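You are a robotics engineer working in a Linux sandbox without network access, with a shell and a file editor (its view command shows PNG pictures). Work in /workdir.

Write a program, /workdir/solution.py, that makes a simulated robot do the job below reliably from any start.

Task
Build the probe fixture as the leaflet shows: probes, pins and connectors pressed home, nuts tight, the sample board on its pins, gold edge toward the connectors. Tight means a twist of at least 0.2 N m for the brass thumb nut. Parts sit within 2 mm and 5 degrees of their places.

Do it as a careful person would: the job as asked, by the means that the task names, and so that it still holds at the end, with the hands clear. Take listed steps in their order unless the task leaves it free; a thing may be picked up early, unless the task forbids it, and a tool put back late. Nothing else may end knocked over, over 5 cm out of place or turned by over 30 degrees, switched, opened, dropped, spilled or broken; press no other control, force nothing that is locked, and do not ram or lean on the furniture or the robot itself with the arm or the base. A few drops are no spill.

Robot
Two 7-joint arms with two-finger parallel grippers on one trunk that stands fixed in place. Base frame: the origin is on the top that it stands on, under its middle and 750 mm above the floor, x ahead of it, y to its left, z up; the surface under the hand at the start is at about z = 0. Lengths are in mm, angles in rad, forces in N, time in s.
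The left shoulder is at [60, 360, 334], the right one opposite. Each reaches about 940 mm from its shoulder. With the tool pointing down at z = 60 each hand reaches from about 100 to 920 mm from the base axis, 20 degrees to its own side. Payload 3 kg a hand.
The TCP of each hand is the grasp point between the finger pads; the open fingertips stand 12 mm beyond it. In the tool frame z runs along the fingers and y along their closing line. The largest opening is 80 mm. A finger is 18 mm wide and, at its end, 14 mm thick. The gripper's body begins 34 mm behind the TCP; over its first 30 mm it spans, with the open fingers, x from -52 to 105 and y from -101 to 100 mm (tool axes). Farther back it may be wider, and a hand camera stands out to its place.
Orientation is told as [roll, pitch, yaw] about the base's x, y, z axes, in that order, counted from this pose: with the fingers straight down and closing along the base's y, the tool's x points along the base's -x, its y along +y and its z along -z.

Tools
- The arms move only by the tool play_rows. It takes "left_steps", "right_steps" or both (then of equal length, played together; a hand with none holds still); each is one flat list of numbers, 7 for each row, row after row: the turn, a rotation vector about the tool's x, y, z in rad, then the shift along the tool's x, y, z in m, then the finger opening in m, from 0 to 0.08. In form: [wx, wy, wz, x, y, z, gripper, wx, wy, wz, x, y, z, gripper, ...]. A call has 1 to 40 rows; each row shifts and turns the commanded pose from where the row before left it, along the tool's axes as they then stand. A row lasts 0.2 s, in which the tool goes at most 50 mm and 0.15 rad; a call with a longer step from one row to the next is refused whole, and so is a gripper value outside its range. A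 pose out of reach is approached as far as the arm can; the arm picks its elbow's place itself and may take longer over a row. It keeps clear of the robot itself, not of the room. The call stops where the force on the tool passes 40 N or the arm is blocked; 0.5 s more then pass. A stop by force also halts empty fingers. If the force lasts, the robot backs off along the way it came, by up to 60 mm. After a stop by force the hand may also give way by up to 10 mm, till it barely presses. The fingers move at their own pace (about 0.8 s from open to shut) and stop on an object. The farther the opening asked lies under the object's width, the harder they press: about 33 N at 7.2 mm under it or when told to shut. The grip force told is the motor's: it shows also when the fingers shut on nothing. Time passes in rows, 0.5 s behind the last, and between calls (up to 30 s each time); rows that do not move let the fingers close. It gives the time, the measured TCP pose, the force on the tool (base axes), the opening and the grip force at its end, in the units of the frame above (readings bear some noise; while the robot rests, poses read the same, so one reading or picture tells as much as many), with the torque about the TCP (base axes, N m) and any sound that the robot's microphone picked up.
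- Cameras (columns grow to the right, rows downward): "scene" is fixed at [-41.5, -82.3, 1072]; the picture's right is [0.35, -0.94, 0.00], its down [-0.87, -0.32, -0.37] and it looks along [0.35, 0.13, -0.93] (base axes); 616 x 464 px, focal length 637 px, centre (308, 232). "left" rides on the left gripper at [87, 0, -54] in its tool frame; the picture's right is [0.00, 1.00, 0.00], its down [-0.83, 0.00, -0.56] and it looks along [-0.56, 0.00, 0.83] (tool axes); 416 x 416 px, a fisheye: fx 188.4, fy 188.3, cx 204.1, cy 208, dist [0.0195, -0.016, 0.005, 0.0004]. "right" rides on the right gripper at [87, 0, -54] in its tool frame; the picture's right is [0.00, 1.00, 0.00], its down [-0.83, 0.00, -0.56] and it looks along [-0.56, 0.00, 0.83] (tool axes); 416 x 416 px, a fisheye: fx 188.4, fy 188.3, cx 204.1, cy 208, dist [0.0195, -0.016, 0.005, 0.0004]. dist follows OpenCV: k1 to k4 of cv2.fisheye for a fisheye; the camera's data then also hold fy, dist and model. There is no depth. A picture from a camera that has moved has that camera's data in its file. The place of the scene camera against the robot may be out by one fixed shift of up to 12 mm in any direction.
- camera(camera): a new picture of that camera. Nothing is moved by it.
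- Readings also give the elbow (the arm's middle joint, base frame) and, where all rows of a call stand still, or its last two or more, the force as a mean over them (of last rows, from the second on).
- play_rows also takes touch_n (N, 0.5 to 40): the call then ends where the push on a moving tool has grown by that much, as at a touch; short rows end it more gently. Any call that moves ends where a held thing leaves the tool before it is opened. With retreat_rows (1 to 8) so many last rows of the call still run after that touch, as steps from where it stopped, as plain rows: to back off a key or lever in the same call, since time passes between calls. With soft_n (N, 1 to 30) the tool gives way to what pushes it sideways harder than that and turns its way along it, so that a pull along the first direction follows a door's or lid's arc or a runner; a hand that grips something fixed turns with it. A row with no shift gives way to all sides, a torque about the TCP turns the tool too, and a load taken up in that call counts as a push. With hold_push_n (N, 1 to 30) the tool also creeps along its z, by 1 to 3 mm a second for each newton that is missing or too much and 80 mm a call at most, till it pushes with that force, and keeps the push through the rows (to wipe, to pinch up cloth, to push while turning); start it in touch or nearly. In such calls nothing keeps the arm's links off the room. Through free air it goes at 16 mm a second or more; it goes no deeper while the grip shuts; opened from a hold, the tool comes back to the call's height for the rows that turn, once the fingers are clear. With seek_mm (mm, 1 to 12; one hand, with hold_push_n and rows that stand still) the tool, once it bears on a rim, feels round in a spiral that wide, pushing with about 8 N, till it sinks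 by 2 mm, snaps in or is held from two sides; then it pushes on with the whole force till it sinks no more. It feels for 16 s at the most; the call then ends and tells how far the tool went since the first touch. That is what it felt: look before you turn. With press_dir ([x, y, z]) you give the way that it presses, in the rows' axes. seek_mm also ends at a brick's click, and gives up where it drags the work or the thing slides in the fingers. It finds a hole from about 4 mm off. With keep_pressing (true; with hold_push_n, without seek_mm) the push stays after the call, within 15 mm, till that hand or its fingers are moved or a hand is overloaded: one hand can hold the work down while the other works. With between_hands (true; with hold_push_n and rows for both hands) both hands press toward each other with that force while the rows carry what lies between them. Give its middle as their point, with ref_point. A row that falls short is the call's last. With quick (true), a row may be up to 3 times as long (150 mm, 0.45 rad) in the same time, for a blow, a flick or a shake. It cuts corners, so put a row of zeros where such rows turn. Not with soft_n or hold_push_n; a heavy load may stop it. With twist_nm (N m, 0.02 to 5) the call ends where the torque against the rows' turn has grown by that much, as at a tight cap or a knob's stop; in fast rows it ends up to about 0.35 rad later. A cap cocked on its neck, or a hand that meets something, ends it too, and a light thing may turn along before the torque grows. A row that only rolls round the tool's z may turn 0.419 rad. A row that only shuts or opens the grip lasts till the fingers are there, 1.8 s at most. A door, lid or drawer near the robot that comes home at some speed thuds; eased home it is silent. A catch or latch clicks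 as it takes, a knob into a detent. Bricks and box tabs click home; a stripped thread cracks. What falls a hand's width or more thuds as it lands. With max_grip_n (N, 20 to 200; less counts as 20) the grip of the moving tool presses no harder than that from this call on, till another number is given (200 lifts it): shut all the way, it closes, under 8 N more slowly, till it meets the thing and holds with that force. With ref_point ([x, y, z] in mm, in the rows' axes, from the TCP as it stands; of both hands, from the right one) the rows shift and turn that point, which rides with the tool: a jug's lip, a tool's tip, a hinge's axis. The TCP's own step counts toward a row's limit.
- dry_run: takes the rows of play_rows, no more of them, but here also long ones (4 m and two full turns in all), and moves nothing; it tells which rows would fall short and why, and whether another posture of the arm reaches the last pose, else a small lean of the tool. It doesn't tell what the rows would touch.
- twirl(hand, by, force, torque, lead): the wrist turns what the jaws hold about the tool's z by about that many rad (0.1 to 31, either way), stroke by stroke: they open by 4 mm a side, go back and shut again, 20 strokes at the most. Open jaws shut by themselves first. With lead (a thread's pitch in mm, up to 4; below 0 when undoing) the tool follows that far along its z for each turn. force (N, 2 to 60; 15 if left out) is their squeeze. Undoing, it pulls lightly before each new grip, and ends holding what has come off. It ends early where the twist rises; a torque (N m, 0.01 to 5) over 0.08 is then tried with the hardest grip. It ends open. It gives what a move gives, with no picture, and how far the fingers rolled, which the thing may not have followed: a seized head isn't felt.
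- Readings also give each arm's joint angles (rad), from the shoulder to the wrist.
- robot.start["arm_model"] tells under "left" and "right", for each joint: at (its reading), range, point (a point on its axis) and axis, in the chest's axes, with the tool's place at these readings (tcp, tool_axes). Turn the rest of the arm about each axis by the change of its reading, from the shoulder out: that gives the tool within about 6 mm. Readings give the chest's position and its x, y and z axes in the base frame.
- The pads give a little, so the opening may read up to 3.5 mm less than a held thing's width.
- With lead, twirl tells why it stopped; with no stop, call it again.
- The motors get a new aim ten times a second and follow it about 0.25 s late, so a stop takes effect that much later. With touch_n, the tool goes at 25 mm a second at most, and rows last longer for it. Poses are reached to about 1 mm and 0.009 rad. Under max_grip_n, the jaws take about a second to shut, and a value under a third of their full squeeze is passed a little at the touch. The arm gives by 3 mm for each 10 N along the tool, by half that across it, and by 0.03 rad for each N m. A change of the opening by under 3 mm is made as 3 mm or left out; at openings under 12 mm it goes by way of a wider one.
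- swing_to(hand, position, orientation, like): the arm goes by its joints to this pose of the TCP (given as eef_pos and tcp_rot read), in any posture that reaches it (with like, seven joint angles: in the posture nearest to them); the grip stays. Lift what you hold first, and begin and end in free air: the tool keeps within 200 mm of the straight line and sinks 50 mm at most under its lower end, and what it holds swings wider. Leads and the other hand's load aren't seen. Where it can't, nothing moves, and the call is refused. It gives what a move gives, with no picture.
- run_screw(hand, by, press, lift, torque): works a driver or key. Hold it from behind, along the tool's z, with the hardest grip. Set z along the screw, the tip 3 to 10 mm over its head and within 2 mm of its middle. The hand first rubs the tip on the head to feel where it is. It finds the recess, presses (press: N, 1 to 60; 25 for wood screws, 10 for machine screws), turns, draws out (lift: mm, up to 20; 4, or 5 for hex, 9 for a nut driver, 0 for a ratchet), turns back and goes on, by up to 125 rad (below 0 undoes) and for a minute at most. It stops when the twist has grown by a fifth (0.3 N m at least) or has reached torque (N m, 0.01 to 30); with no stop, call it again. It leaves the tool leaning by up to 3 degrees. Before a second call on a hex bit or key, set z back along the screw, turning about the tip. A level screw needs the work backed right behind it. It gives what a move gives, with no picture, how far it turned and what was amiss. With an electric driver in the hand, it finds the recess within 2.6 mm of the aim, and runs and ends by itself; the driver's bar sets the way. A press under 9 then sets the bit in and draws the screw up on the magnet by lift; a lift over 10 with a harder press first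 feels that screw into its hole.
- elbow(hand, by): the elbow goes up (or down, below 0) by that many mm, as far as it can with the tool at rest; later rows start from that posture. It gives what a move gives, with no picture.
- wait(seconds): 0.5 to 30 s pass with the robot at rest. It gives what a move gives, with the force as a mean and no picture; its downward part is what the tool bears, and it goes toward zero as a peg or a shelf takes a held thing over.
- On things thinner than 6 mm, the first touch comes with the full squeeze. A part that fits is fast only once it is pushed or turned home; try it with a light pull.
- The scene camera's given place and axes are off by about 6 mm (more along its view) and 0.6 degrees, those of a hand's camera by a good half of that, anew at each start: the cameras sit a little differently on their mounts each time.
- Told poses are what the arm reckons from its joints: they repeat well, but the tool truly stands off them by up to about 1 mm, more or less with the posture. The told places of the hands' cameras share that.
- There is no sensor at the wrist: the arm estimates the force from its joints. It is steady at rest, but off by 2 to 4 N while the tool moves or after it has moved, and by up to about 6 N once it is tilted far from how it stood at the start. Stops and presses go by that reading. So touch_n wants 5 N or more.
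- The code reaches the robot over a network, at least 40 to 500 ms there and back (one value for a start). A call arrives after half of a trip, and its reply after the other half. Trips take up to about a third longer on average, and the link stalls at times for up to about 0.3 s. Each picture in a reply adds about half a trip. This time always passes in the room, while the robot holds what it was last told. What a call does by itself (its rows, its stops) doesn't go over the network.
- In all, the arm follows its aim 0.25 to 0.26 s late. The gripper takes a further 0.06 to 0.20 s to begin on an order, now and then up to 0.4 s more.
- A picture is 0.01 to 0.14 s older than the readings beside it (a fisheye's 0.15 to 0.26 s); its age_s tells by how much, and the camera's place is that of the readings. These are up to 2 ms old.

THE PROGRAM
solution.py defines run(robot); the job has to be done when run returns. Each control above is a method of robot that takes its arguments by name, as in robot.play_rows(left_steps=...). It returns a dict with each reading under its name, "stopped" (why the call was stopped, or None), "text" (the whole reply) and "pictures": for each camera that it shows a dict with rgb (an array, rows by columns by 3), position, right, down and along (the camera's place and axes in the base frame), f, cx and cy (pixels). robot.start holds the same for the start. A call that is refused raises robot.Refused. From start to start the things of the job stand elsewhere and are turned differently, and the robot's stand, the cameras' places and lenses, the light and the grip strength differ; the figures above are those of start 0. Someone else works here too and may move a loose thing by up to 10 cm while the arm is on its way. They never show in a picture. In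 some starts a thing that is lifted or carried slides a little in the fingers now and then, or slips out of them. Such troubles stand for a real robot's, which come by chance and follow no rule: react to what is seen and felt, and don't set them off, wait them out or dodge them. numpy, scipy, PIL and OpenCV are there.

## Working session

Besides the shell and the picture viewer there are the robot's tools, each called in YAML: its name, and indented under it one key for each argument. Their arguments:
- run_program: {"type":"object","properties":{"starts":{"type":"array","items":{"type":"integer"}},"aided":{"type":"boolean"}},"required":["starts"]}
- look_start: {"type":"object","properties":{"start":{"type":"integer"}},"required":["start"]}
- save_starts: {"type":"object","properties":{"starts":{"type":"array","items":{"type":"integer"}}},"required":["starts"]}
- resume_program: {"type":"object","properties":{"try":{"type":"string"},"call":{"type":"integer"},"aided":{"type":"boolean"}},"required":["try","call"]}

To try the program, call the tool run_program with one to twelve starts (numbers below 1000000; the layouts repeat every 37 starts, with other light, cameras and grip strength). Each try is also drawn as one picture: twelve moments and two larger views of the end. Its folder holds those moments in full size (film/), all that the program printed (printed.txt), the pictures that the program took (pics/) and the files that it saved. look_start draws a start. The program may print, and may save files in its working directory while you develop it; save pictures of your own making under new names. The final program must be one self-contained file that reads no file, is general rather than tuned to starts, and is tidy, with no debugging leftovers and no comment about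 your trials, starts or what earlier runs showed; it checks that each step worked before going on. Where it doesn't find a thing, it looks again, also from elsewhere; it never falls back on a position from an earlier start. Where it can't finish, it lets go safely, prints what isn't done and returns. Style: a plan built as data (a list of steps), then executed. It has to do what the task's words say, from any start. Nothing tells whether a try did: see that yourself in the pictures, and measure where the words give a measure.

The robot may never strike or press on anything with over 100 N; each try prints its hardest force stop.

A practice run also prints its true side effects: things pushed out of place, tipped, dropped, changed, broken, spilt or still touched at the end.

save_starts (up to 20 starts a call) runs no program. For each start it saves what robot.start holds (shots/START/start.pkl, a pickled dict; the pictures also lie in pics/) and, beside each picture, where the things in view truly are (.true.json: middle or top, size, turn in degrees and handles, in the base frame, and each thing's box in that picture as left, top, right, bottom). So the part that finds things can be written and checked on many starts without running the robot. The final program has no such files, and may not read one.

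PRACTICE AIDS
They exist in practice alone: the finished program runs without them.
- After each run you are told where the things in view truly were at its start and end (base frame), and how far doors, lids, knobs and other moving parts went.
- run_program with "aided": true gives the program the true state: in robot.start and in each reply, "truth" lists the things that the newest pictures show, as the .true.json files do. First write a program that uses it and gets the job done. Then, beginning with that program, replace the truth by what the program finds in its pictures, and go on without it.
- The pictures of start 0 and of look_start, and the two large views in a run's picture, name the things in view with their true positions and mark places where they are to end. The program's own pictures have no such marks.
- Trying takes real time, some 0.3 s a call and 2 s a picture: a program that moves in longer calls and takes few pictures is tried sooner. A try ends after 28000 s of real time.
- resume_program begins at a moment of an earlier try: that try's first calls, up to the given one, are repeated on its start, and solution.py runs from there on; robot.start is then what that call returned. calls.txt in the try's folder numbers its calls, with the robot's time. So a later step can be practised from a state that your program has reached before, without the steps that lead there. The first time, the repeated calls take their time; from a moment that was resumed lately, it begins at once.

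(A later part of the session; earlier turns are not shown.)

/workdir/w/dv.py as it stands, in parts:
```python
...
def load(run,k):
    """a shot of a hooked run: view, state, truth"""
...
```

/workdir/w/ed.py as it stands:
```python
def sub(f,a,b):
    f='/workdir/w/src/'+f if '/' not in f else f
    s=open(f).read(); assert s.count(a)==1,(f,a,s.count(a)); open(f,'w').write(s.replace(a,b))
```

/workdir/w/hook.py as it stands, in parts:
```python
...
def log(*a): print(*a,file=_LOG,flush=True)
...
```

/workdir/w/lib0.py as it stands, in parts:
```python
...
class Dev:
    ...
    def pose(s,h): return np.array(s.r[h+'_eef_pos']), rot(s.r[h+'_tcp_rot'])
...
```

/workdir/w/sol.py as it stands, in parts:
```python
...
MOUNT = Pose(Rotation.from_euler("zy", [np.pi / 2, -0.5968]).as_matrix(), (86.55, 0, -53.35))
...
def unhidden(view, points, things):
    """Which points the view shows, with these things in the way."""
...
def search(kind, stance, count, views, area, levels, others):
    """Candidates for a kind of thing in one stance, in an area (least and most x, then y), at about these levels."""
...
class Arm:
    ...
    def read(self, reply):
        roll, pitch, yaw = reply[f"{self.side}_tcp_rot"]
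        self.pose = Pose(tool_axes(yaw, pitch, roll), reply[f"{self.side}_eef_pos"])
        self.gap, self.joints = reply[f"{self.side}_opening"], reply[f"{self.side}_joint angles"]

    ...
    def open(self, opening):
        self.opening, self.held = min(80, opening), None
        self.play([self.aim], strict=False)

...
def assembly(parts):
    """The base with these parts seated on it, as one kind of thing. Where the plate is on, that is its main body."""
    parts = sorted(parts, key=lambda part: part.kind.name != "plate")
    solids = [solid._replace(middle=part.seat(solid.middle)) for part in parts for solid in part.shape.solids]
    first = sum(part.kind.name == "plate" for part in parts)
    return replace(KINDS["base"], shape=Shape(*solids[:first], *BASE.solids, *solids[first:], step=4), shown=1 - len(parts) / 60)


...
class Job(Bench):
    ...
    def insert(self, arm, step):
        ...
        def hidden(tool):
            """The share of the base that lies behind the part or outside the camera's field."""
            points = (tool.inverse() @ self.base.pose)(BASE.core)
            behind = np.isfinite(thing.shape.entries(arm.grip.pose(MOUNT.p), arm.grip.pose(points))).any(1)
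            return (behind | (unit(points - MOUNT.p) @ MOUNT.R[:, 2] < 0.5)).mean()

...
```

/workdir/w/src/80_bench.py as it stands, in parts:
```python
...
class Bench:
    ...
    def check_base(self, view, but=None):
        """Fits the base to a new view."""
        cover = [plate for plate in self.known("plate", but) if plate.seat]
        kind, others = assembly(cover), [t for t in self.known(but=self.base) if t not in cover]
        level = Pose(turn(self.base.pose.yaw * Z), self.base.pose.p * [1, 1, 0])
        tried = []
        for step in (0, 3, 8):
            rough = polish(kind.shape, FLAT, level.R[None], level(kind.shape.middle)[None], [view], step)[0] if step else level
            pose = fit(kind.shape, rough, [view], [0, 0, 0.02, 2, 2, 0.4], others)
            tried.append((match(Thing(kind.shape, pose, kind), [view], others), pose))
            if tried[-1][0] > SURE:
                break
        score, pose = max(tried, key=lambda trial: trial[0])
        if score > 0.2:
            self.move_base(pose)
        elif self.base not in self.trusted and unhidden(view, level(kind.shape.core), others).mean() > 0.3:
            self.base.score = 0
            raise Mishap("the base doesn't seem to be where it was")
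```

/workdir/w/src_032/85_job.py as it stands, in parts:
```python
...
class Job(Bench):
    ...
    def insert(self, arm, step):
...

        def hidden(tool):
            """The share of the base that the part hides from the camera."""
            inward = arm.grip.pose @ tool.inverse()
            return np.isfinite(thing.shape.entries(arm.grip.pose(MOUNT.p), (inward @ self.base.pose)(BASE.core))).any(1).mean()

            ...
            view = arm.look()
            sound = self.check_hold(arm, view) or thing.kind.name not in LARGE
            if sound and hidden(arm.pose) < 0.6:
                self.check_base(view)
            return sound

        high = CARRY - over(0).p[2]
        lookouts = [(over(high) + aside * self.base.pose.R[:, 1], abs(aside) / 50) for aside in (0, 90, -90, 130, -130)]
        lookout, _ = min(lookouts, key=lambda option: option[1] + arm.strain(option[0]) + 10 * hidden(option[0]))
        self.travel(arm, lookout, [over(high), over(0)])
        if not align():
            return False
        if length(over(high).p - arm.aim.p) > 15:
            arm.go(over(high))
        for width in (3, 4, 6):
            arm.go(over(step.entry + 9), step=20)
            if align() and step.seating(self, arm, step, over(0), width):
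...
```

```bash
cd /workdir/w; cat dv.py; grep -B12 "MISHAP the base" /workdir/runs/032_start15/log.txt /workdir/runs/031_start38/log.txt /workdir/runs/027_start8/log.txt 2>/dev/null | cut -c1-230 | sed 's/.workdir.runs.//'
```

```text
import sys,glob,pickle; sys.path.insert(0,'/workdir/w')
from sol import *
import sol
def shots(run): return pickle.load(open(glob.glob(f'/workdir/runs/{run}')[0]+'/shots.pkl','rb'))
def toolpose(read,h):
    r=read[h+'_tcp_rot']; return Pose(tool_axes(r[2],r[1],r[0]),read[h+'_eef_pos'])
RUNS=[f'013_start{i}' for i in (1,2,3,6,8,9,12,17,20,24,26,28)]
def overlay(view,items,centre=None,size=60,scale=6,others=(),label=''):
    """upright crop with the traced edges"""
    if centre is None: c=np.array([208,208.]); size=208
    else: c=np.round(view.project(np.array(centre,float)))
    M=np.array([[-scale,0,(c[0]+size)*scale],[0,-scale,(c[1]+size)*scale]],float)
    im=cv2.warpAffine(np.uint8(view.rgb[:,:,::-1]),M,(int(2*size*scale),int(2*size*scale)),flags=cv2.INTER_CUBIC)
    for k,(sh,po) in enumerate(items):
        _,px,n,_=trace(view,sh,po,others)
        for p,nn in zip(px,n):
            t=np.array([-nn[1],nn[0]])*2.0/scale
            a=M@[*(p-t),1]; b=M@[*(p+t),1]
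            cv2.line(im,tuple(int(v*8) for v in a),tuple(int(v*8) for v in b),(255,0,255),1,cv2.LINE_AA,3)
    cv2.putText(im,label,(3,14),0,0.5,(0,255,255),1)
    return im
def montage(ims,cols,out='/workdir/w/m.png'):
    h=max(i.shape[0] for i in ims); w=max(i.shape[1] for i in ims)
    M=np.zeros(((len(ims)+cols-1)//cols*h,cols*w,3),np.uint8)
    for k,i in enumerate(ims):
        r,c=divmod(k,cols); M[r*h:r*h+i.shape[0],c*w:c*w+i.shape[1]]=i
    cv2.imwrite(out,M)

def hand_shape(o):
    f=[block(20,14,-8,12,None,0,s*(o/2+7)) for s in(-1,1)]+[block(20,18,-20,-8,None,0,s*(o/2+14)) for s in(-1,1)]+[block(20,26,-34,-20,None,0,s*(o/2+17)) for s in(-1,1)]
    return Shape(block(44,204,-110,-34),*f,step=50)
NOM=Pose(Rotation.from_matrix(np.array([[0,1,0],[-.8271,0,-.562],[-.562,0,.8271]]).T).as_matrix(),[86.55,0,-53.35])
def mount(e): return NOM.turned(np.array(e[:3]),NOM.p)+np.array(e[3:6])
def pts_of(view,shape,pose):
    P,D,F=shape.outline(pose.inverse()(view.eye.p)[None]); return pose(P[0]),D[0]@pose.R.T,F[0]
def ba(build,x0,sig,windows=(5,4,3,2,1.5,1,1,1),verbose=False,eps=None):
    """build(x)-> list of (view,shape,pose,others); views' eye set by build (copy)"""
    x=np.array(x0,float); sig=np.array(sig,float)
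    for w in windows:
        items=build(x); C=[]
        for v,sh,po,oth in items:
            P,D,F=pts_of(v,sh,po); px=v.project(P); al=v.project(P+D)-px
            k=F&unhidden(v,P,[Thing(sh,po),*oth])&(length(al)>.25*188/length(P-v.eye.p))
            n=unit(al[k])[:,::-1]*[-1,1]
            if k.sum()==0: C.append((k,px[k],n,np.zeros(0),np.zeros(0))); continue
            o,c=edge_offsets(v,px[k],n,w); C.append((k,px[k],n,o,c/(1+(o/(.6*w))**2)/w**2*4))
        J=[]
        for i in range(len(x)):
            d=np.zeros(len(x)); h=min(sig[i]*.3,.2); d[i]=h; col=[]
            if h==0: J.append(np.zeros(sum(len(c[3]) for c in C))); continue
            for (v,sh,po,_),(k,px,n,o,c) in zip(build(x+d),C):
                P=pts_of(v,sh,po)[0]
                col.append(((v.project(P[k])-px)*n).sum(-1)/h*sig[i] if len(P)==len(k) else np.zeros(k.sum()))
            J.append(np.concatenate(col))
        J=np.array(J).T; o=np.concatenate([c[3] for c in C]); W=np.concatenate([c[4] for c in C])
        H=J.T@(J*W[:,None])+np.eye(len(x))
        x=x+sig*np.linalg.solve(H,J.T@(W*o)-(x-x0)/np.where(sig>0,sig,1))
        if verbose: print(w,len(o),np.sqrt((W*o*o).sum()/W.sum()).round(3),np.round(x,3))
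    return x,np.sqrt((W*o*o).sum()/W.sum()),np.sqrt(np.diag(np.linalg.inv(H)))*sig
import copy
def views_of(S,idx,M=NOM):
    out=[]
    for i in idx:
        s=S[i]; T=toolpose(s['read'],s['cam']); v=View(s['pic'],T@M[s['cam']][0],M[s['cam']][1]) if isinstance(M,dict) else View(s['pic'],T@M); v.T=T; v.cam=s['cam']
        v.cover(hand_shape(s['read'][s['cam']+'_opening']),T,grow=1.5 if isinstance(M,dict) else 6); out.append(v)
    return out
def re_eye(v,M,k=1):
    v.lines(0); u=copy.copy(v); u.eye=v.T@M; u.focal=v.focal*np.float32(k); return u
def flat(x,y,z,yaw): return Pose(turn(Z*yaw),[x,y,z])
_cache={}
def calib(run):
    import os
    f=f'/workdir/w/cal_{run}.pkl'
    if os.path.exists(f): return {h:(Pose(*v[:2]),v[2]) for h,v in pickle.load(open(f,'rb')).items()}
    S=shots(run); M={}
    for h in('left','right'):
        P=[s['pic'] for s in S if s['cam']==h and s['read'][h+'_opening']>79.5][:6]
        if P: M[h]=calibrate(P)
    pickle.dump({h:(m.R,m.p,w) for h,(m,w) in M.items()},open(f,'wb')); return M
def truth(run):
    S=shots(run); T={}
    for s in S:
        for t in s['truth'] or []: T[(t['name'],tuple(t['centre']))]=t
    return list(T.values())

NAMES={'fixture base':'base','white spacer':'spacer','guide plate':'plate','green sample board':'board','locating pin':'pin','brass thumb nut':'nut'}
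def descr(sh,po):
    c=po((sh.cloud.min(0)+sh.cloud.max(0))/2)
    return f"({c[0]:.1f},{c[1]:.1f},{c[2]:.1f}) tilt {np.degrees(np.arccos(np.clip(po.R[2,2],-1,1))):.0f} yaw {np.degrees(po.yaw):.0f}"
PIN=KINDS["pin"].shape
def load(run,k):
    """a shot of a hooked run: view, state, truth"""
    import types
    s=pickle.load(open(glob.glob(f'/workdir/runs/{run}')[0]+f'/shots/{k}.pkl','rb')); U=lambda p:None if p is None else Pose(*p)
    d=s['state']['arms'][s['side']=='left']; tool=U(s['pose'])
    v=View(s['pic'],tool@U(d['mount']),d['white'] if d['white'] is not None else (190,)*3); v.cover(hand(s['gap'],s['gap']),tool,grow=0.5); v.T=tool
    things=[Thing(LEAFLET_STAND if n=='leaflet' else KINDS[n].shape,U(p),KINDS[n],st and Stance(*st),sc,U(se)) for n,p,st,sc,se in s['state']['things']]
    return types.SimpleNamespace(view=v,tool=tool,things=things,held=None if d['held'] is None else things[d['held']],grip=d['grip'] and Grip(U(d['grip'][0]),*d['grip'][1:]),truth=s['truth'],gap=s['gap'],n=s['n'],side=s['side'],mount=U(d['mount']),pic=s['pic'])
032_start15/log.txt-  #438 860s l 4r {'touch_n': 6} (235.3,460.1,71.8) (0.00,-0.81,-1.54) F (1,-2,-2) Mz0.11 o55.9 g0 q7 -3.09 q3 -0.91 
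032_start15/log.txt-  #439 862s l 5r {'touch_n': 6} (235.8,436.7,49.4) (0.00,-0.81,-1.54) F (2,-1,-2) Mz0.02 o55.9 g0 q7 -3.20 q3 -0.80 
032_start15/log.txt-  #440 864s l 1r  (236.6,436.4,49.5) (0.00,-0.81,-1.54) F (1,-0,-2) Mz0.00 o43.9 g29 q7 -3.20 q3 -0.79 
032_start15/log.txt-  #441 866s l 6r  (260.8,451.5,78.8) (0.00,-0.81,-1.54) F (1,-2,-5) Mz-0.09 o43.9 g29 q7 -3.02 q3 -0.86 
032_start15/log.txt-  #442 868s l 2r  (260.4,451.9,159.6) (0.00,-0.81,-1.54) F (2,-3,-5) Mz0.02 o43.9 g29 q7 -2.55 q3 -0.84 
032_start15/log.txt-  #443 869s l swing_to {'hand': 'left', 'position': [260.33302197063085, 452.0845909492534, 160.0], 'orientation': [0.000743453114504522, -0.8085001295366568, -1.5411858123190487], 'like': [-0.430
032_start15/log.txt-  #445 876s l 25r  (159.4,115.2,160.2) (0.00,-0.53,-3.14) F (0,-0,-3) Mz0.10 o43.9 g29 q7 -2.66 q3 0.29 
032_start15/log.txt-  #446 876s camera left shot 84
032_start15/log.txt-HOLD (204.8,115.0,148.5) t0.0 y90.0 TRUE (204,115,147) t0 y90 tcp in part (0.2,45.4,20.7) lean (30.2,0.1) best 0.42
032_start15/log.txt-   check_base: base 0.00 (314.9,115.0,39.5) t0.0 y-90.1 TRUE (315,115,40) t0 y-90
032_start15/log.txt-   check_base: base 0.00 (307.5,118.0,39.5) t0.0 y-88.8 TRUE (315,115,40) t0 y-90
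032_start15/log.txt-   check_base: base 0.00 (307.4,117.9,39.5) t0.0 y-89.2 TRUE (315,115,40) t0 y-90
032_start15/log.txt:MISHAP the base doesn't seem to be where it was
--
031_start38/log.txt-  #443 687s l 4r  (289.5,166.4,160.2) (0.00,0.79,-1.58) F (2,1,-1) Mz0.23 o9.6 g32 q7 -0.34 q3 1.04 
031_start38/log.txt-  #444 689s l 3r  (289.3,166.4,124.9) (0.00,0.79,-1.58) F (0,1,-1) Mz0.08 o9.6 g32 q7 -0.17 q3 1.05 
031_start38/log.txt-  #445 689s camera left shot 78
031_start38/log.txt-HOLD (333.8,165.5,111.8) t0.3 y89.6 TRUE (335,166,110) t0 y-90 tcp in part (0.7,44.5,22.1) lean (0.0,-45.2) best 0.70
031_start38/log.txt-  #446 690s l 3r  (289.2,166.4,118.8) (0.00,0.79,-1.58) F (-0,-0,0) Mz0.16 o9.6 g32 q7 -0.14 q3 1.03 
031_start38/log.txt-  #447 693s l 10r {'touch_n': 6} (289.1,166.5,87.0) (0.00,0.79,-1.58) F (1,1,1) Mz0.09 o9.6 g32 q7 -0.03 q3 0.94 STOP stopped in row 10 (left hand): the force on the tool changed
031_start38/log.txt-  #448 694s l 1r  (289.1,166.5,87.0) (0.00,0.79,-1.58) F (0,1,2) Mz0.07 o17.8 g0 q7 -0.03 q3 0.94 
031_start38/log.txt-  #449 696s l 4r  (289.1,166.3,136.8) (0.00,0.79,-1.58) F (-1,-2,1) Mz-0.17 o17.8 g0 q7 -0.23 q3 1.07 
031_start38/log.txt-  #450 696s camera left shot 79
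031_start38/log.txt-   check_base: base 0.14 (314.4,165.5,39.5) t0.0 y-90.2 TRUE (315,165,40) t0 y-90
031_start38/log.txt-   check_base: base 0.04 (305.4,170.7,39.5) t0.0 y-89.4 TRUE (315,165,40) t0 y-90
031_start38/log.txt-   check_base: base 0.04 (305.1,171.0,39.5) t0.0 y-89.7 TRUE (315,165,40) t0 y-90
031_start38/log.txt:MISHAP the base doesn't seem to be where it was
--
027_start8/log.txt-HOLD (335.7,215.7,111.6) t0.5 y-90.0 TRUE (335,216,110) t0 y90 tcp in part (-0.1,46.1,19.6) lean (-15.5,-0.1) best 0.55
027_start8/log.txt-   check_base: base 0.28 (315.1,214.9,39.9) t0.0 y-90.0 TRUE (315,215,40) t0 y-90
027_start8/log.txt-   check_base: base 0.28 (315.2,214.9,39.9) t0.0 y-89.7 TRUE (315,215,40) t0 y-90
027_start8/log.txt-   check_base: base 0.07 (307.0,213.4,39.5) t0.0 y-82.5 TRUE (315,215,40) t0 y-90
027_start8/log.txt-  #373 586s l 3r  (381.9,215.8,117.0) (0.00,-0.27,-3.14) F (-1,-1,-2) Mz0.18 o43.7 g35 q7 -2.88 q3 -0.66 
027_start8/log.txt-  #374 589s l 10r {'touch_n': 6} (381.5,215.8,84.9) (0.00,-0.27,-3.14) F (-1,-1,-2) Mz0.11 o43.7 g34 q7 -3.00 q3 -0.61 STOP stopped in row 10 (left hand): the force on the tool changed
027_start8/log.txt-  #375 590s l 1r  (381.6,215.8,84.9) (0.00,-0.27,-3.14) F (-1,-2,-0) Mz0.10 o50.7 g0 q7 -3.00 q3 -0.61 
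027_start8/log.txt-  #376 592s l 4r  (381.6,215.5,135.0) (0.00,-0.27,-3.14) F (-0,-2,-1) Mz0.02 o50.7 g0 q7 -2.82 q3 -0.64 
027_start8/log.txt-  #377 592s camera left shot 77
027_start8/log.txt-   check_base: base 0.02 (315.4,214.9,39.9) t0.0 y-89.7 TRUE (315,215,40) t0 y-90
027_start8/log.txt-   check_base: base 0.00 (331.2,216.6,39.7) t0.0 y-91.8 TRUE (315,215,40) t0 y-90
027_start8/log.txt-   check_base: base 0.01 (336.8,200.9,39.5) t0.0 y-93.0 TRUE (315,215,40) t0 y-90
027_start8/log.txt:MISHAP the base doesn't seem to be where it was
```

```bash
cd /workdir/w; cat > e.py <<'EOF'
from ed import sub
sub('85_job.py', '''        def hidden(tool):
            """The share of the base that lies behind the part or outside the camera's field."""''', '''        def hidden(tool, field=np.pi):
            """The share of the base that lies behind the part, or more than this angle off the camera's axis."""''')
sub('85_job.py', "@ MOUNT.R[:, 2] < 0.5)).mean()", "@ MOUNT.R[:, 2] < np.cos(field))).mean()")
sub('85_job.py', "10 * hidden(option[0]))", "10 * hidden(option[0], 1.05))")
EOF
python3 e.py && python3 build.py && cat > t80.py <<'EOF'
from dv import *
import re
for run in sys.argv[1:]:
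  for d in sorted(glob.glob('/workdir/runs/'+run)):
    L=open(d+'/log.txt').read().split('\n'); out=[]
    for i,l in enumerate(L):
        m=re.search(r'camera \w+ shot (\d+)',l)
        if m and any('check_base' in x for x in L[i+1:i+3]):
            sc=[]
            for x in L[i+1:i+6]:
                if x.startswith('  #'): break
                if 'check_base' in x: sc.append(float(x.split()[2]))
            if not sc: continue
            s=load(d.split('/')[-1],int(m[1]))
            base=[t for t in s.things if t.kind.name=='base' and t.score>0][0]
            asseen=any('as_seen: plate' in x for x in L[i+1:i+8]) or any('MISHAP the base' in x for x in L[i+1:i+5])
            cover=[t for t in s.things if t.kind.name=='plate' and t.seat and not asseen]
            kind=assembly(cover); others=[t for t in s.things if t.score>0 and t is not base and t not in cover]
            sh=unhidden(s.view,base.pose(kind.shape.core),others).mean()
            out.append((round(sh,2),max(sc),int(m[1])))
    print(d.split('/')[-1],len(out),[o for o in sorted(out) if o[0]<0.4 or o[1]<0.3])
EOF
OMP_NUM_THREADS=1 python3 t80.py '032*' '031_start38' '027_start8' | sed 's/np.float64//g'
```

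```text
032_start15 65 [((0.0), 0.0, 84), ((0.0), 0.0, 87), ((0.0), 0.0, 89), ((0.33), 0.61, 113), ((0.37), 0.42, 97)]
032_start16 63 [((0.0), 0.33, 84), ((0.23), 0.46, 102), ((0.33), 0.56, 107), ((0.33), 0.66, 108)]
032_start18 62 [((0.2), 0.28, 86), ((0.33), 0.44, 110), ((0.33), 0.46, 101)]
032_start19 64 [((0.2), 0.25, 94), ((0.33), 0.29, 118)]
032_start21 62 [((0.17), 0.52, 103), ((0.2), 0.19, 77), ((0.27), 0.38, 92), ((0.3), 0.45, 91)]
032_start22 64 [((0.0), 0.33, 88), ((0.17), 0.38, 113), ((0.25), 0.25, 89)]
032_start25 64 [((0.0), 0.35, 80), ((0.3), 0.41, 98), ((0.3), 0.46, 97), ((0.33), 0.55, 103), ((0.33), 0.58, 104), ((0.38), 0.55, 78)]
032_start27 64 [((0.2), 0.37, 93), ((0.3), 0.36, 109), ((0.33), 0.39, 104), ((0.33), 0.58, 120)]
031_start38 65 [((0.1), 0.14, 79), ((0.33), 0.69, 105)]
027_start8 64 [((0.33), 0.3, 103), ((0.37), 0.4, 87), ((0.38), 0.02, 77), ((0.62), 0.28, 76)]
```

```bash
cd /workdir/w; sed -i 's/unhidden(view, level(kind.shape.core), others).mean() > 0.3:/unhidden(view, level(kind.shape.core), others).mean() > 0.4:/' src/80_bench.py; python3 build.py dev extra.py; cat extra.py; time OMP_NUM_THREADS=1 python3 smoke.py 12 2>&1 | tail -8; cp -r src src_033
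```

```text
CAP=3600
the red probe at (-28, 3) 14; the red probe at (28, 3) 28; the red probe at (28, 37) 42; the blue probe at (0, 3) 55; the blue probe at (-28, 37) 68; the blue probe at (0, 37) 81; the pin at (-56, 20) 95; the pin at (56, 20) 109; the grey connector at (-45, -66) 127; the green connector at (45, -66) 146; the spacer at (-86, -18) 158; the spacer at (86, 58) 170; the spacer at (86, -18) 182; the spacer at (-86, 58) 203; the plate at (0, 20) 216; the nut at (-86, -18) 255; the nut at (86, 58) 294; the nut at (86, -18) 338; the nut at (-86, 58) 386; the board at (0, 20) 398; real	0m55.450s
user	0m54.763s
sys	0m0.640s
```

run_program:
  starts: [28,29,30,31,32,33,34,35]
  aided: true

```text
start 28: the program ran to its end; ended at 1609 s after 785 calls; force stops 3, the hardest at 40 N; side effects: none; picture: runs/033_start28/film.png
truly, at the start (base frame, mm): fixture base middle [313.0, 149.0, 40.0], turned 1.0 degrees; white spacer middle [409.0, -45.0, 22.0], turned -117.0 degrees; white spacer middle [445.0, -178.0, 22.0], turned -152.0 degrees; white spacer middle [347.0, 2.0, 22.0], turned -131.0 degrees; white spacer middle [381.0, -160.0, 22.0], turned -90.0 degrees; guide plate middle [406.0, 483.0, 24.0], turned 0.0 degrees; green sample board middle [295.0, 354.0, 28.0], turned -7.0 degrees; red probe middle [243.0, -110.0, 32.0], turned -90.0 degrees; blue probe middle [243.0, -10.0, 32.0], turned -90.0 degrees; red probe middle [289.0, -110.0, 32.0], turned -90.0 degrees; blue probe middle [243.0, -60.0, 32.0], turned -90.0 degrees; blue probe middle [289.0, -60.0, 32.0], turned -90.0 degrees; red probe middle [289.0, -10.0, 32.0], turned -90.0 degrees; locating pin middle [243.0, -160.0, 38.0], turned -90.0 degrees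; locating pin middle [289.0, -160.0, 38.0], turned -90.0 degrees; grey connector middle [364.0, -50.0, 21.0], turned 11.0 degrees
truly, at the end (base frame, mm): fixture base middle [313.0, 149.0, 40.0], turned 1.0 degrees; white spacer middle [400.0, 132.0, 48.0], turned -137.0 degrees; guide plate middle [313.0, 169.0, 72.0], turned 1.0 degrees; green sample board middle [314.0, 169.0, 92.0], turned 1.0 degrees; locating pin middle [369.0, 170.0, 65.0], turned 31.0 degrees; grey connector middle [269.0, 83.0, 51.0], turned 1.0 degrees; green connector middle [359.0, 84.0, 51.0], turned 1.0 degrees; brass thumb nut middle [226.0, 206.0, 76.0], turned -10.0 degrees; brass thumb nut middle [398.0, 209.0, 76.0], turned -110.0 degrees; brass thumb nut middle [227.0, 130.0, 76.0], turned -32.0 degrees; brass thumb nut middle [399.0, 133.0, 76.0], turned 29.0 degrees; yellow t-shirt middle [412.0, 730.0, 43.0], its own corners (two of the hem, then the upper outer ends) [[290.0, 741.0, 6.0], [428.0, 747.0, 5.0], [303.0, 631.0, 9.0], [333.0, 797.0, 5.0]], the middle of its top edge [545.0, 706.0, 13.0], 13% lying open; laundry tote middle [415.0, 725.0, 38.0], turned -90.0 degrees
the red probe at (-28, 3): the red probe didn't go home.
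the nut at (86, 58): the nut doesn't seem to be where it was.
The fixture is built.

start 29: the program ran to its end; ended at 1596 s after 873 calls; force stops 0; side effects: none; picture: runs/033_start29/film.png
truly, at the start (base frame, mm): fixture base middle [289.0, 146.0, 40.0], turned -168.0 degrees; white spacer middle [427.0, 3.0, 22.0], turned -87.0 degrees; white spacer middle [395.0, -102.0, 22.0], turned -116.0 degrees; white spacer middle [384.0, 5.0, 22.0], turned -101.0 degrees; white spacer middle [432.0, -93.0, 22.0], turned -109.0 degrees; guide plate middle [273.0, 492.0, 26.0], turned 15.0 degrees; green sample board middle [344.0, 384.0, 28.0], turned 8.0 degrees; red probe middle [243.0, -110.0, 32.0], turned -90.0 degrees; blue probe middle [243.0, -10.0, 32.0], turned -90.0 degrees; red probe middle [289.0, -110.0, 32.0], turned -90.0 degrees; blue probe middle [243.0, -60.0, 32.0], turned -90.0 degrees; blue probe middle [289.0, -60.0, 32.0], turned -90.0 degrees; red probe middle [289.0, -10.0, 32.0], turned -90.0 degrees; locating pin middle [243.0, -160.0, 38.0], turned -90.0 degrees; locating pin middle [289.0, -160.0, 38.0], turned -90.0 degrees; grey connector middle [427.0, -40.0, 25.0], turned -90.0 degrees
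truly, at the end (base frame, mm): fixture base middle [288.0, 147.0, 40.0], turned -168.0 degrees; white spacer middle [384.0, 108.0, 48.0], turned -75.0 degrees; guide plate middle [291.0, 128.0, 72.0], turned 12.0 degrees; green sample board middle [292.0, 128.0, 92.0], turned -168.0 degrees; locating pin middle [347.0, 139.0, 65.0], turned -113.0 degrees; locating pin middle [237.0, 116.0, 65.0], turned -124.0 degrees; grey connector middle [319.0, 221.0, 51.0], turned 12.0 degrees; green connector middle [230.0, 202.0, 51.0], turned -168.0 degrees; brass thumb nut middle [384.0, 108.0, 76.0], turned -34.0 degrees; brass thumb nut middle [216.0, 72.0, 76.0], turned -104.0 degrees; brass thumb nut middle [368.0, 182.0, 76.0], turned -53.0 degrees; brass thumb nut middle [200.0, 147.0, 76.0], turned -5.0 degrees; yellow t-shirt middle [412.0, 730.0, 43.0], its own corners (two of the hem, then the upper outer ends) [[290.0, 741.0, 6.0], [428.0, 747.0, 5.0], [303.0, 631.0, 9.0], [333.0, 797.0, 5.0]], the middle of its top edge [545.0, 706.0, 13.0], 13% lying open; laundry tote middle [415.0, 725.0, 38.0], turned -90.0 degrees; plate holder middle [335.0, 449.0, 10.0], turned -82.0 degrees
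the red probe at (28, 3): the red probe didn't go home.
the green connector at (45, -66): the green connector was laid where it can be gripped better.
The fixture is built.

start 30: the program ran to its end; ended at 1394 s after 671 calls; force stops 0; side effects: none; picture: runs/033_start30/film.png
truly, at the start (base frame, mm): fixture base middle [224.0, 168.0, 40.0], turned 145.0 degrees; white spacer middle [344.0, 9.0, 22.0], turned -28.0 degrees; white spacer middle [381.0, -60.0, 22.0], turned -90.0 degrees; white spacer middle [381.0, -110.0, 22.0], turned -90.0 degrees; white spacer middle [192.0, -193.0, 8.0], turned 92.0 degrees; guide plate middle [285.0, 510.0, 27.0], turned -2.0 degrees; green sample board middle [281.0, 399.0, 28.0], turned -2.0 degrees; red probe middle [243.0, -110.0, 32.0], turned -90.0 degrees; blue probe middle [243.0, -10.0, 32.0], turned -90.0 degrees; red probe middle [289.0, -110.0, 32.0], turned -90.0 degrees; blue probe middle [243.0, -60.0, 32.0], turned -90.0 degrees; blue probe middle [289.0, -60.0, 32.0], turned -90.0 degrees; red probe middle [289.0, -10.0, 32.0], turned -90.0 degrees; locating pin middle [243.0, -160.0, 38.0], turned -90.0 degrees; locating pin middle [289.0, -160.0, 38.0], turned -90.0 degrees; grey connector middle [461.0, -17.0, 11.0], turned 110.0 degrees
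truly, at the end (base frame, mm): fixture base middle [223.0, 167.0, 40.0], turned 146.0 degrees; guide plate middle [212.0, 150.0, 72.0], turned -34.0 degrees; green sample board middle [281.0, 399.0, 28.0], turned -2.0 degrees; red probe middle [179.0, 152.0, 59.0], turned -107.0 degrees; blue probe middle [221.0, 165.0, 59.0], turned -49.0 degrees; red probe middle [198.0, 180.0, 59.0], turned -15.0 degrees; blue probe middle [226.0, 121.0, 59.0], turned -121.0 degrees; blue probe middle [202.0, 136.0, 59.0], turned -16.0 degrees; red probe middle [245.0, 149.0, 59.0], turned -107.0 degrees; locating pin middle [259.0, 119.0, 65.0], turned 10.0 degrees; locating pin middle [165.0, 182.0, 65.0], turned -127.0 degrees; grey connector middle [297.0, 197.0, 51.0], turned -34.0 degrees; green connector middle [222.0, 247.0, 51.0], turned -33.0 degrees; brass thumb nut middle [445.0, -180.0, 15.0], turned -40.0 degrees; brass thumb nut middle [305.0, 134.0, 76.0], turned -43.0 degrees; brass thumb nut middle [119.0, 167.0, 76.0], turned -87.0 degrees
The left arm keeps its posture: it found no way there; nothing moved
the nut at (86, -18): the nut doesn't seem to be where it was.
the nut at (86, -18): the right arm doesn't reach the place in that posture.
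Stopped, because the hand has no room to turn the nut. Not done: the nut at (86, -18); the nut at (-86, 58); the board at (0, 20).

start 31: the program ran to its end; ended at 1446 s after 807 calls; force stops 0; side effects: none; picture: runs/033_start31/film.png
truly, at the start (base frame, mm): fixture base middle [315.0, 165.0, 40.0], turned -90.0 degrees; white spacer middle [384.0, 4.0, 22.0], turned 14.0 degrees; white spacer middle [372.0, -149.0, 22.0], turned -55.0 degrees; white spacer middle [398.0, -104.0, 22.0], turned -40.0 degrees; white spacer middle [396.0, -28.0, 22.0], turned -75.0 degrees; guide plate middle [279.0, 479.0, 27.0], turned -9.0 degrees; green sample board middle [261.0, 370.0, 28.0], turned -9.0 degrees; red probe middle [243.0, -110.0, 32.0], turned -90.0 degrees; blue probe middle [243.0, -10.0, 32.0], turned -90.0 degrees; red probe middle [289.0, -110.0, 32.0], turned -90.0 degrees; blue probe middle [243.0, -60.0, 32.0], turned -90.0 degrees; blue probe middle [289.0, -60.0, 32.0], turned -90.0 degrees; red probe middle [289.0, -10.0, 32.0], turned -90.0 degrees; locating pin middle [243.0, -160.0, 38.0], turned -90.0 degrees; locating pin middle [289.0, -160.0, 38.0], turned -90.0 degrees; grey connector middle [427.0, -40.0, 25.0], turned -90.0 degrees
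truly, at the end (base frame, mm): fixture base middle [315.0, 165.0, 40.0], turned -90.0 degrees; white spacer middle [372.0, 79.0, 48.0], turned 59.0 degrees; guide plate middle [335.0, 165.0, 72.0], turned -90.0 degrees; green sample board middle [261.0, 370.0, 28.0], turned -9.0 degrees; blue probe middle [318.0, 165.0, 59.0], turned -61.0 degrees; red probe middle [318.0, 137.0, 59.0], turned -29.0 degrees; red probe middle [318.0, 193.0, 59.0], turned -126.0 degrees; locating pin middle [335.0, 221.0, 65.0], turned -45.0 degrees; locating pin middle [335.0, 109.0, 65.0], turned -34.0 degrees; grey connector middle [249.0, 210.0, 51.0], turned 90.0 degrees; green connector middle [249.0, 120.0, 51.0], turned 90.0 degrees; brass thumb nut middle [297.0, 79.0, 76.0], turned -37.0 degrees; brass thumb nut middle [297.0, 251.0, 76.0], turned -39.0 degrees; brass thumb nut middle [373.0, 79.0, 76.0], turned -50.0 degrees; brass thumb nut middle [55.0, 74.0, 8.0], turned -64.0 degrees; yellow t-shirt middle [412.0, 730.0, 43.0], its own corners (two of the hem, then the upper outer ends) [[290.0, 741.0, 6.0], [428.0, 747.0, 5.0], [303.0, 631.0, 9.0], [333.0, 797.0, 5.0]], the middle of its top edge [545.0, 706.0, 13.0], 13% lying open
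the nut at (-86, 58): the nut slipped out of the fingers.
the nut at (-86, 58): the nut didn't go home.
the nut at (-86, 58): the fingers didn't get hold of the nut.
The right arm keeps its posture: it found no way there; nothing moved
Stopped, because the nut wasn't found. Not done: the nut at (-86, 58); the board at (0, 20).

start 32: the program ran to its end; ended at 1459 s after 731 calls; force stops 1, the hardest at 40 N; side effects: none; picture: runs/033_start32/film.png
truly, at the start (base frame, mm): fixture base middle [254.0, 166.0, 40.0], turned -150.0 degrees; white spacer middle [381.0, -10.0, 22.0], turned -90.0 degrees; white spacer middle [393.0, -78.0, 22.0], turned 104.0 degrees; white spacer middle [424.0, -164.0, 22.0], turned -139.0 degrees; white spacer middle [193.0, -185.0, 8.0], turned -88.0 degrees; guide plate middle [406.0, 491.0, 26.0], turned -20.0 degrees; green sample board middle [335.0, 354.0, 28.0], turned 0.0 degrees; red probe middle [243.0, -110.0, 32.0], turned -90.0 degrees; blue probe middle [243.0, -10.0, 32.0], turned -90.0 degrees; red probe middle [289.0, -110.0, 32.0], turned -90.0 degrees; blue probe middle [243.0, -60.0, 32.0], turned -90.0 degrees; blue probe middle [289.0, -60.0, 32.0], turned -90.0 degrees; red probe middle [289.0, -10.0, 32.0], turned -90.0 degrees; locating pin middle [243.0, -160.0, 38.0], turned -90.0 degrees; locating pin middle [289.0, -160.0, 38.0], turned -90.0 degrees; grey connector middle [427.0, -40.0, 25.0], turned -90.0 degrees
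truly, at the end (base frame, mm): fixture base middle [254.0, 165.0, 40.0], turned -150.0 degrees; guide plate middle [263.0, 147.0, 72.0], turned 30.0 degrees; green sample board middle [264.0, 148.0, 92.0], turned -150.0 degrees; locating pin middle [216.0, 119.0, 65.0], turned -156.0 degrees; grey connector middle [260.0, 245.0, 51.0], turned -150.0 degrees; green connector middle [182.0, 199.0, 51.0], turned 30.0 degrees; brass thumb nut middle [209.0, 71.0, 76.0], turned -21.0 degrees; brass thumb nut middle [171.0, 137.0, 76.0], turned -84.0 degrees; brass thumb nut middle [319.0, 224.0, 76.0], turned -23.0 degrees; brass thumb nut middle [358.0, 158.0, 76.0], turned -23.0 degrees; plate holder middle [335.0, 420.0, 10.0], turned -90.0 degrees; probe fixture leaflet middle [618.0, 124.0, 133.0], turned -89.0 degrees; probe holder middle [335.0, -85.0, 10.0], turned -90.0 degrees
The left arm keeps its posture: it found no way there; nothing moved
While clearing away: the left arm fell short.
The fixture is built.

start 33: the program ran to its end; ended at 1360 s after 756 calls; force stops 1, the hardest at 40 N; side effects: none; picture: runs/033_start33/film.png
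truly, at the start (base frame, mm): fixture base middle [315.0, 215.0, 40.0], turned -90.0 degrees; white spacer middle [381.0, 40.0, 22.0], turned -90.0 degrees; white spacer middle [394.0, -1.0, 22.0], turned -101.0 degrees; white spacer middle [449.0, -126.0, 22.0], turned -147.0 degrees; white spacer middle [390.0, -133.0, 22.0], turned 60.0 degrees; guide plate middle [282.0, 523.0, 27.0], turned 7.0 degrees; green sample board middle [295.0, 412.0, 28.0], turned 7.0 degrees; red probe middle [243.0, -60.0, 32.0], turned -90.0 degrees; blue probe middle [243.0, 40.0, 32.0], turned -90.0 degrees; red probe middle [289.0, -60.0, 32.0], turned -90.0 degrees; blue probe middle [243.0, -10.0, 32.0], turned -90.0 degrees; blue probe middle [289.0, -10.0, 32.0], turned -90.0 degrees; red probe middle [289.0, 40.0, 32.0], turned -90.0 degrees; locating pin middle [243.0, -110.0, 38.0], turned -90.0 degrees; locating pin middle [289.0, -110.0, 38.0], turned -90.0 degrees; grey connector middle [427.0, 10.0, 25.0], turned -90.0 degrees
truly, at the end (base frame, mm): fixture base middle [315.0, 215.0, 40.0], turned -90.0 degrees; white spacer middle [297.0, 128.0, 48.0], turned -159.0 degrees; white spacer middle [373.0, 128.0, 48.0], turned -135.0 degrees; white spacer middle [297.0, 301.0, 48.0], turned 88.0 degrees; guide plate middle [334.0, 214.0, 72.0], turned -90.0 degrees; green sample board middle [334.0, 214.0, 92.0], turned -91.0 degrees; locating pin middle [334.0, 158.0, 65.0], turned -63.0 degrees; grey connector middle [249.0, 260.0, 51.0], turned 90.0 degrees; green connector middle [248.0, 170.0, 51.0], turned -90.0 degrees; brass thumb nut middle [297.0, 301.0, 76.0], turned -52.0 degrees; brass thumb nut middle [373.0, 300.0, 76.0], turned -85.0 degrees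; brass thumb nut middle [296.0, 129.0, 76.0], turned 113.0 degrees; brass thumb nut middle [372.0, 128.0, 76.0], turned -46.0 degrees; yellow t-shirt middle [412.0, 780.0, 43.0], its own corners (two of the hem, then the upper outer ends) [[290.0, 791.0, 6.0], [428.0, 797.0, 5.0], [303.0, 681.0, 9.0], [333.0, 847.0, 5.0]], the middle of its top edge [545.0, 756.0, 13.0], 13% lying open; laundry tote middle [415.0, 775.0, 38.0], turned -90.0 degrees; plate holder middle [287.0, 478.0, 10.0], turned -83.0 degrees
The right arm keeps its posture: it found no way there; nothing moved
the nut at (-86, -18): the nut doesn't seem to be where it was.
The fixture is built.

start 34: the program ran to its end; ended at 1421 s after 759 calls; force stops 0; side effects: none; picture: runs/033_start34/film.png
truly, at the start (base frame, mm): fixture base middle [270.0, 196.0, 40.0], turned -175.0 degrees; white spacer middle [381.0, -10.0, 22.0], turned -90.0 degrees; white spacer middle [399.0, -182.0, 22.0], turned -162.0 degrees; white spacer middle [391.0, -78.0, 22.0], turned -150.0 degrees; white spacer middle [390.0, -143.0, 22.0], turned 136.0 degrees; guide plate middle [306.0, 482.0, 27.0], turned -8.0 degrees; green sample board middle [290.0, 372.0, 28.0], turned -8.0 degrees; red probe middle [243.0, -110.0, 32.0], turned -90.0 degrees; blue probe middle [243.0, -10.0, 32.0], turned -90.0 degrees; red probe middle [289.0, -110.0, 32.0], turned -90.0 degrees; blue probe middle [243.0, -60.0, 32.0], turned -90.0 degrees; blue probe middle [289.0, -60.0, 32.0], turned -90.0 degrees; red probe middle [289.0, -10.0, 32.0], turned -90.0 degrees; locating pin middle [243.0, -160.0, 38.0], turned -90.0 degrees; locating pin middle [289.0, -160.0, 38.0], turned -90.0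 degrees; grey connector middle [427.0, -40.0, 25.0], turned -90.0 degrees
truly, at the end (base frame, mm): fixture base middle [270.0, 195.0, 40.0], turned -175.0 degrees; white spacer middle [355.0, 220.0, 49.0], turned 158.0 degrees; guide plate middle [273.0, 174.0, 72.0], turned 5.0 degrees; green sample board middle [273.0, 174.0, 92.0], turned -175.0 degrees; grey connector middle [309.0, 265.0, 51.0], turned 5.0 degrees; green connector middle [220.0, 256.0, 51.0], turned 5.0 degrees; brass thumb nut middle [354.0, 221.0, 76.0], turned 90.0 degrees; brass thumb nut middle [361.0, 145.0, 76.0], turned -107.0 degrees; brass thumb nut middle [190.0, 129.0, 76.0], turned 152.0 degrees; brass thumb nut middle [183.0, 205.0, 76.0], turned 176.0 degrees; yellow t-shirt middle [412.0, 730.0, 43.0], its own corners (two of the hem, then the upper outer ends) [[290.0, 741.0, 6.0], [428.0, 747.0, 5.0], [303.0, 631.0, 9.0], [333.0, 797.0, 5.0]], the middle of its top edge [545.0, 706.0, 13.0], 13% lying open; laundry tote middle [415.0, 725.0, 38.0], turned -90.0 degrees
The fixture is built.

start 35: the program ran to its end; ended at 1401 s after 741 calls; force stops 2, the hardest at 40 N; side effects: none; picture: runs/033_start35/film.png
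truly, at the start (base frame, mm): fixture base middle [278.0, 150.0, 40.0], turned -96.0 degrees; white spacer middle [391.0, -75.0, 22.0], turned -25.0 degrees; white spacer middle [439.0, -174.0, 22.0], turned -95.0 degrees; white spacer middle [377.0, -209.0, 8.0], turned -179.0 degrees; white spacer middle [386.0, -145.0, 22.0], turned -157.0 degrees; guide plate middle [283.0, 489.0, 27.0], turned 12.0 degrees; green sample board middle [261.0, 356.0, 28.0], turned -7.0 degrees; red probe middle [243.0, -110.0, 32.0], turned -90.0 degrees; blue probe middle [243.0, -10.0, 32.0], turned -90.0 degrees; red probe middle [289.0, -110.0, 32.0], turned -90.0 degrees; blue probe middle [243.0, -60.0, 32.0], turned -90.0 degrees; blue probe middle [289.0, -60.0, 32.0], turned -90.0 degrees; red probe middle [289.0, -10.0, 32.0], turned -90.0 degrees; locating pin middle [243.0, -160.0, 38.0], turned -90.0 degrees; locating pin middle [289.0, -160.0, 38.0], turned -90.0 degrees; grey connector middle [427.0, -40.0, 25.0], turned -90.0 degrees
truly, at the end (base frame, mm): fixture base middle [278.0, 151.0, 40.0], turned -95.0 degrees; guide plate middle [297.0, 150.0, 72.0], turned -95.0 degrees; green sample board middle [297.0, 150.0, 92.0], turned -95.0 degrees; locating pin middle [293.0, 94.0, 65.0], turned -65.0 degrees; grey connector middle [216.0, 202.0, 51.0], turned -95.0 degrees; green connector middle [208.0, 112.0, 51.0], turned -95.0 degrees; brass thumb nut middle [252.0, 67.0, 76.0], turned -97.0 degrees; brass thumb nut middle [343.0, 232.0, 76.0], turned 41.0 degrees; brass thumb nut middle [328.0, 60.0, 76.0], turned -5.0 degrees; brass thumb nut middle [267.0, 238.0, 76.0], turned -43.0 degrees; yellow t-shirt middle [412.0, 730.0, 43.0], its own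 corners (two of the hem, then the upper outer ends) [[290.0, 741.0, 6.0], [428.0, 747.0, 5.0], [303.0, 631.0, 9.0], [333.0, 797.0, 5.0]], the middle of its top edge [545.0, 706.0, 13.0], 13% lying open; laundry tote middle [415.0, 725.0, 38.0], turned -90.0 degrees
The left arm keeps its posture: it found no way there; nothing moved
the nut at (-86, 58): the nut doesn't get tight.
The fixture is built.
```

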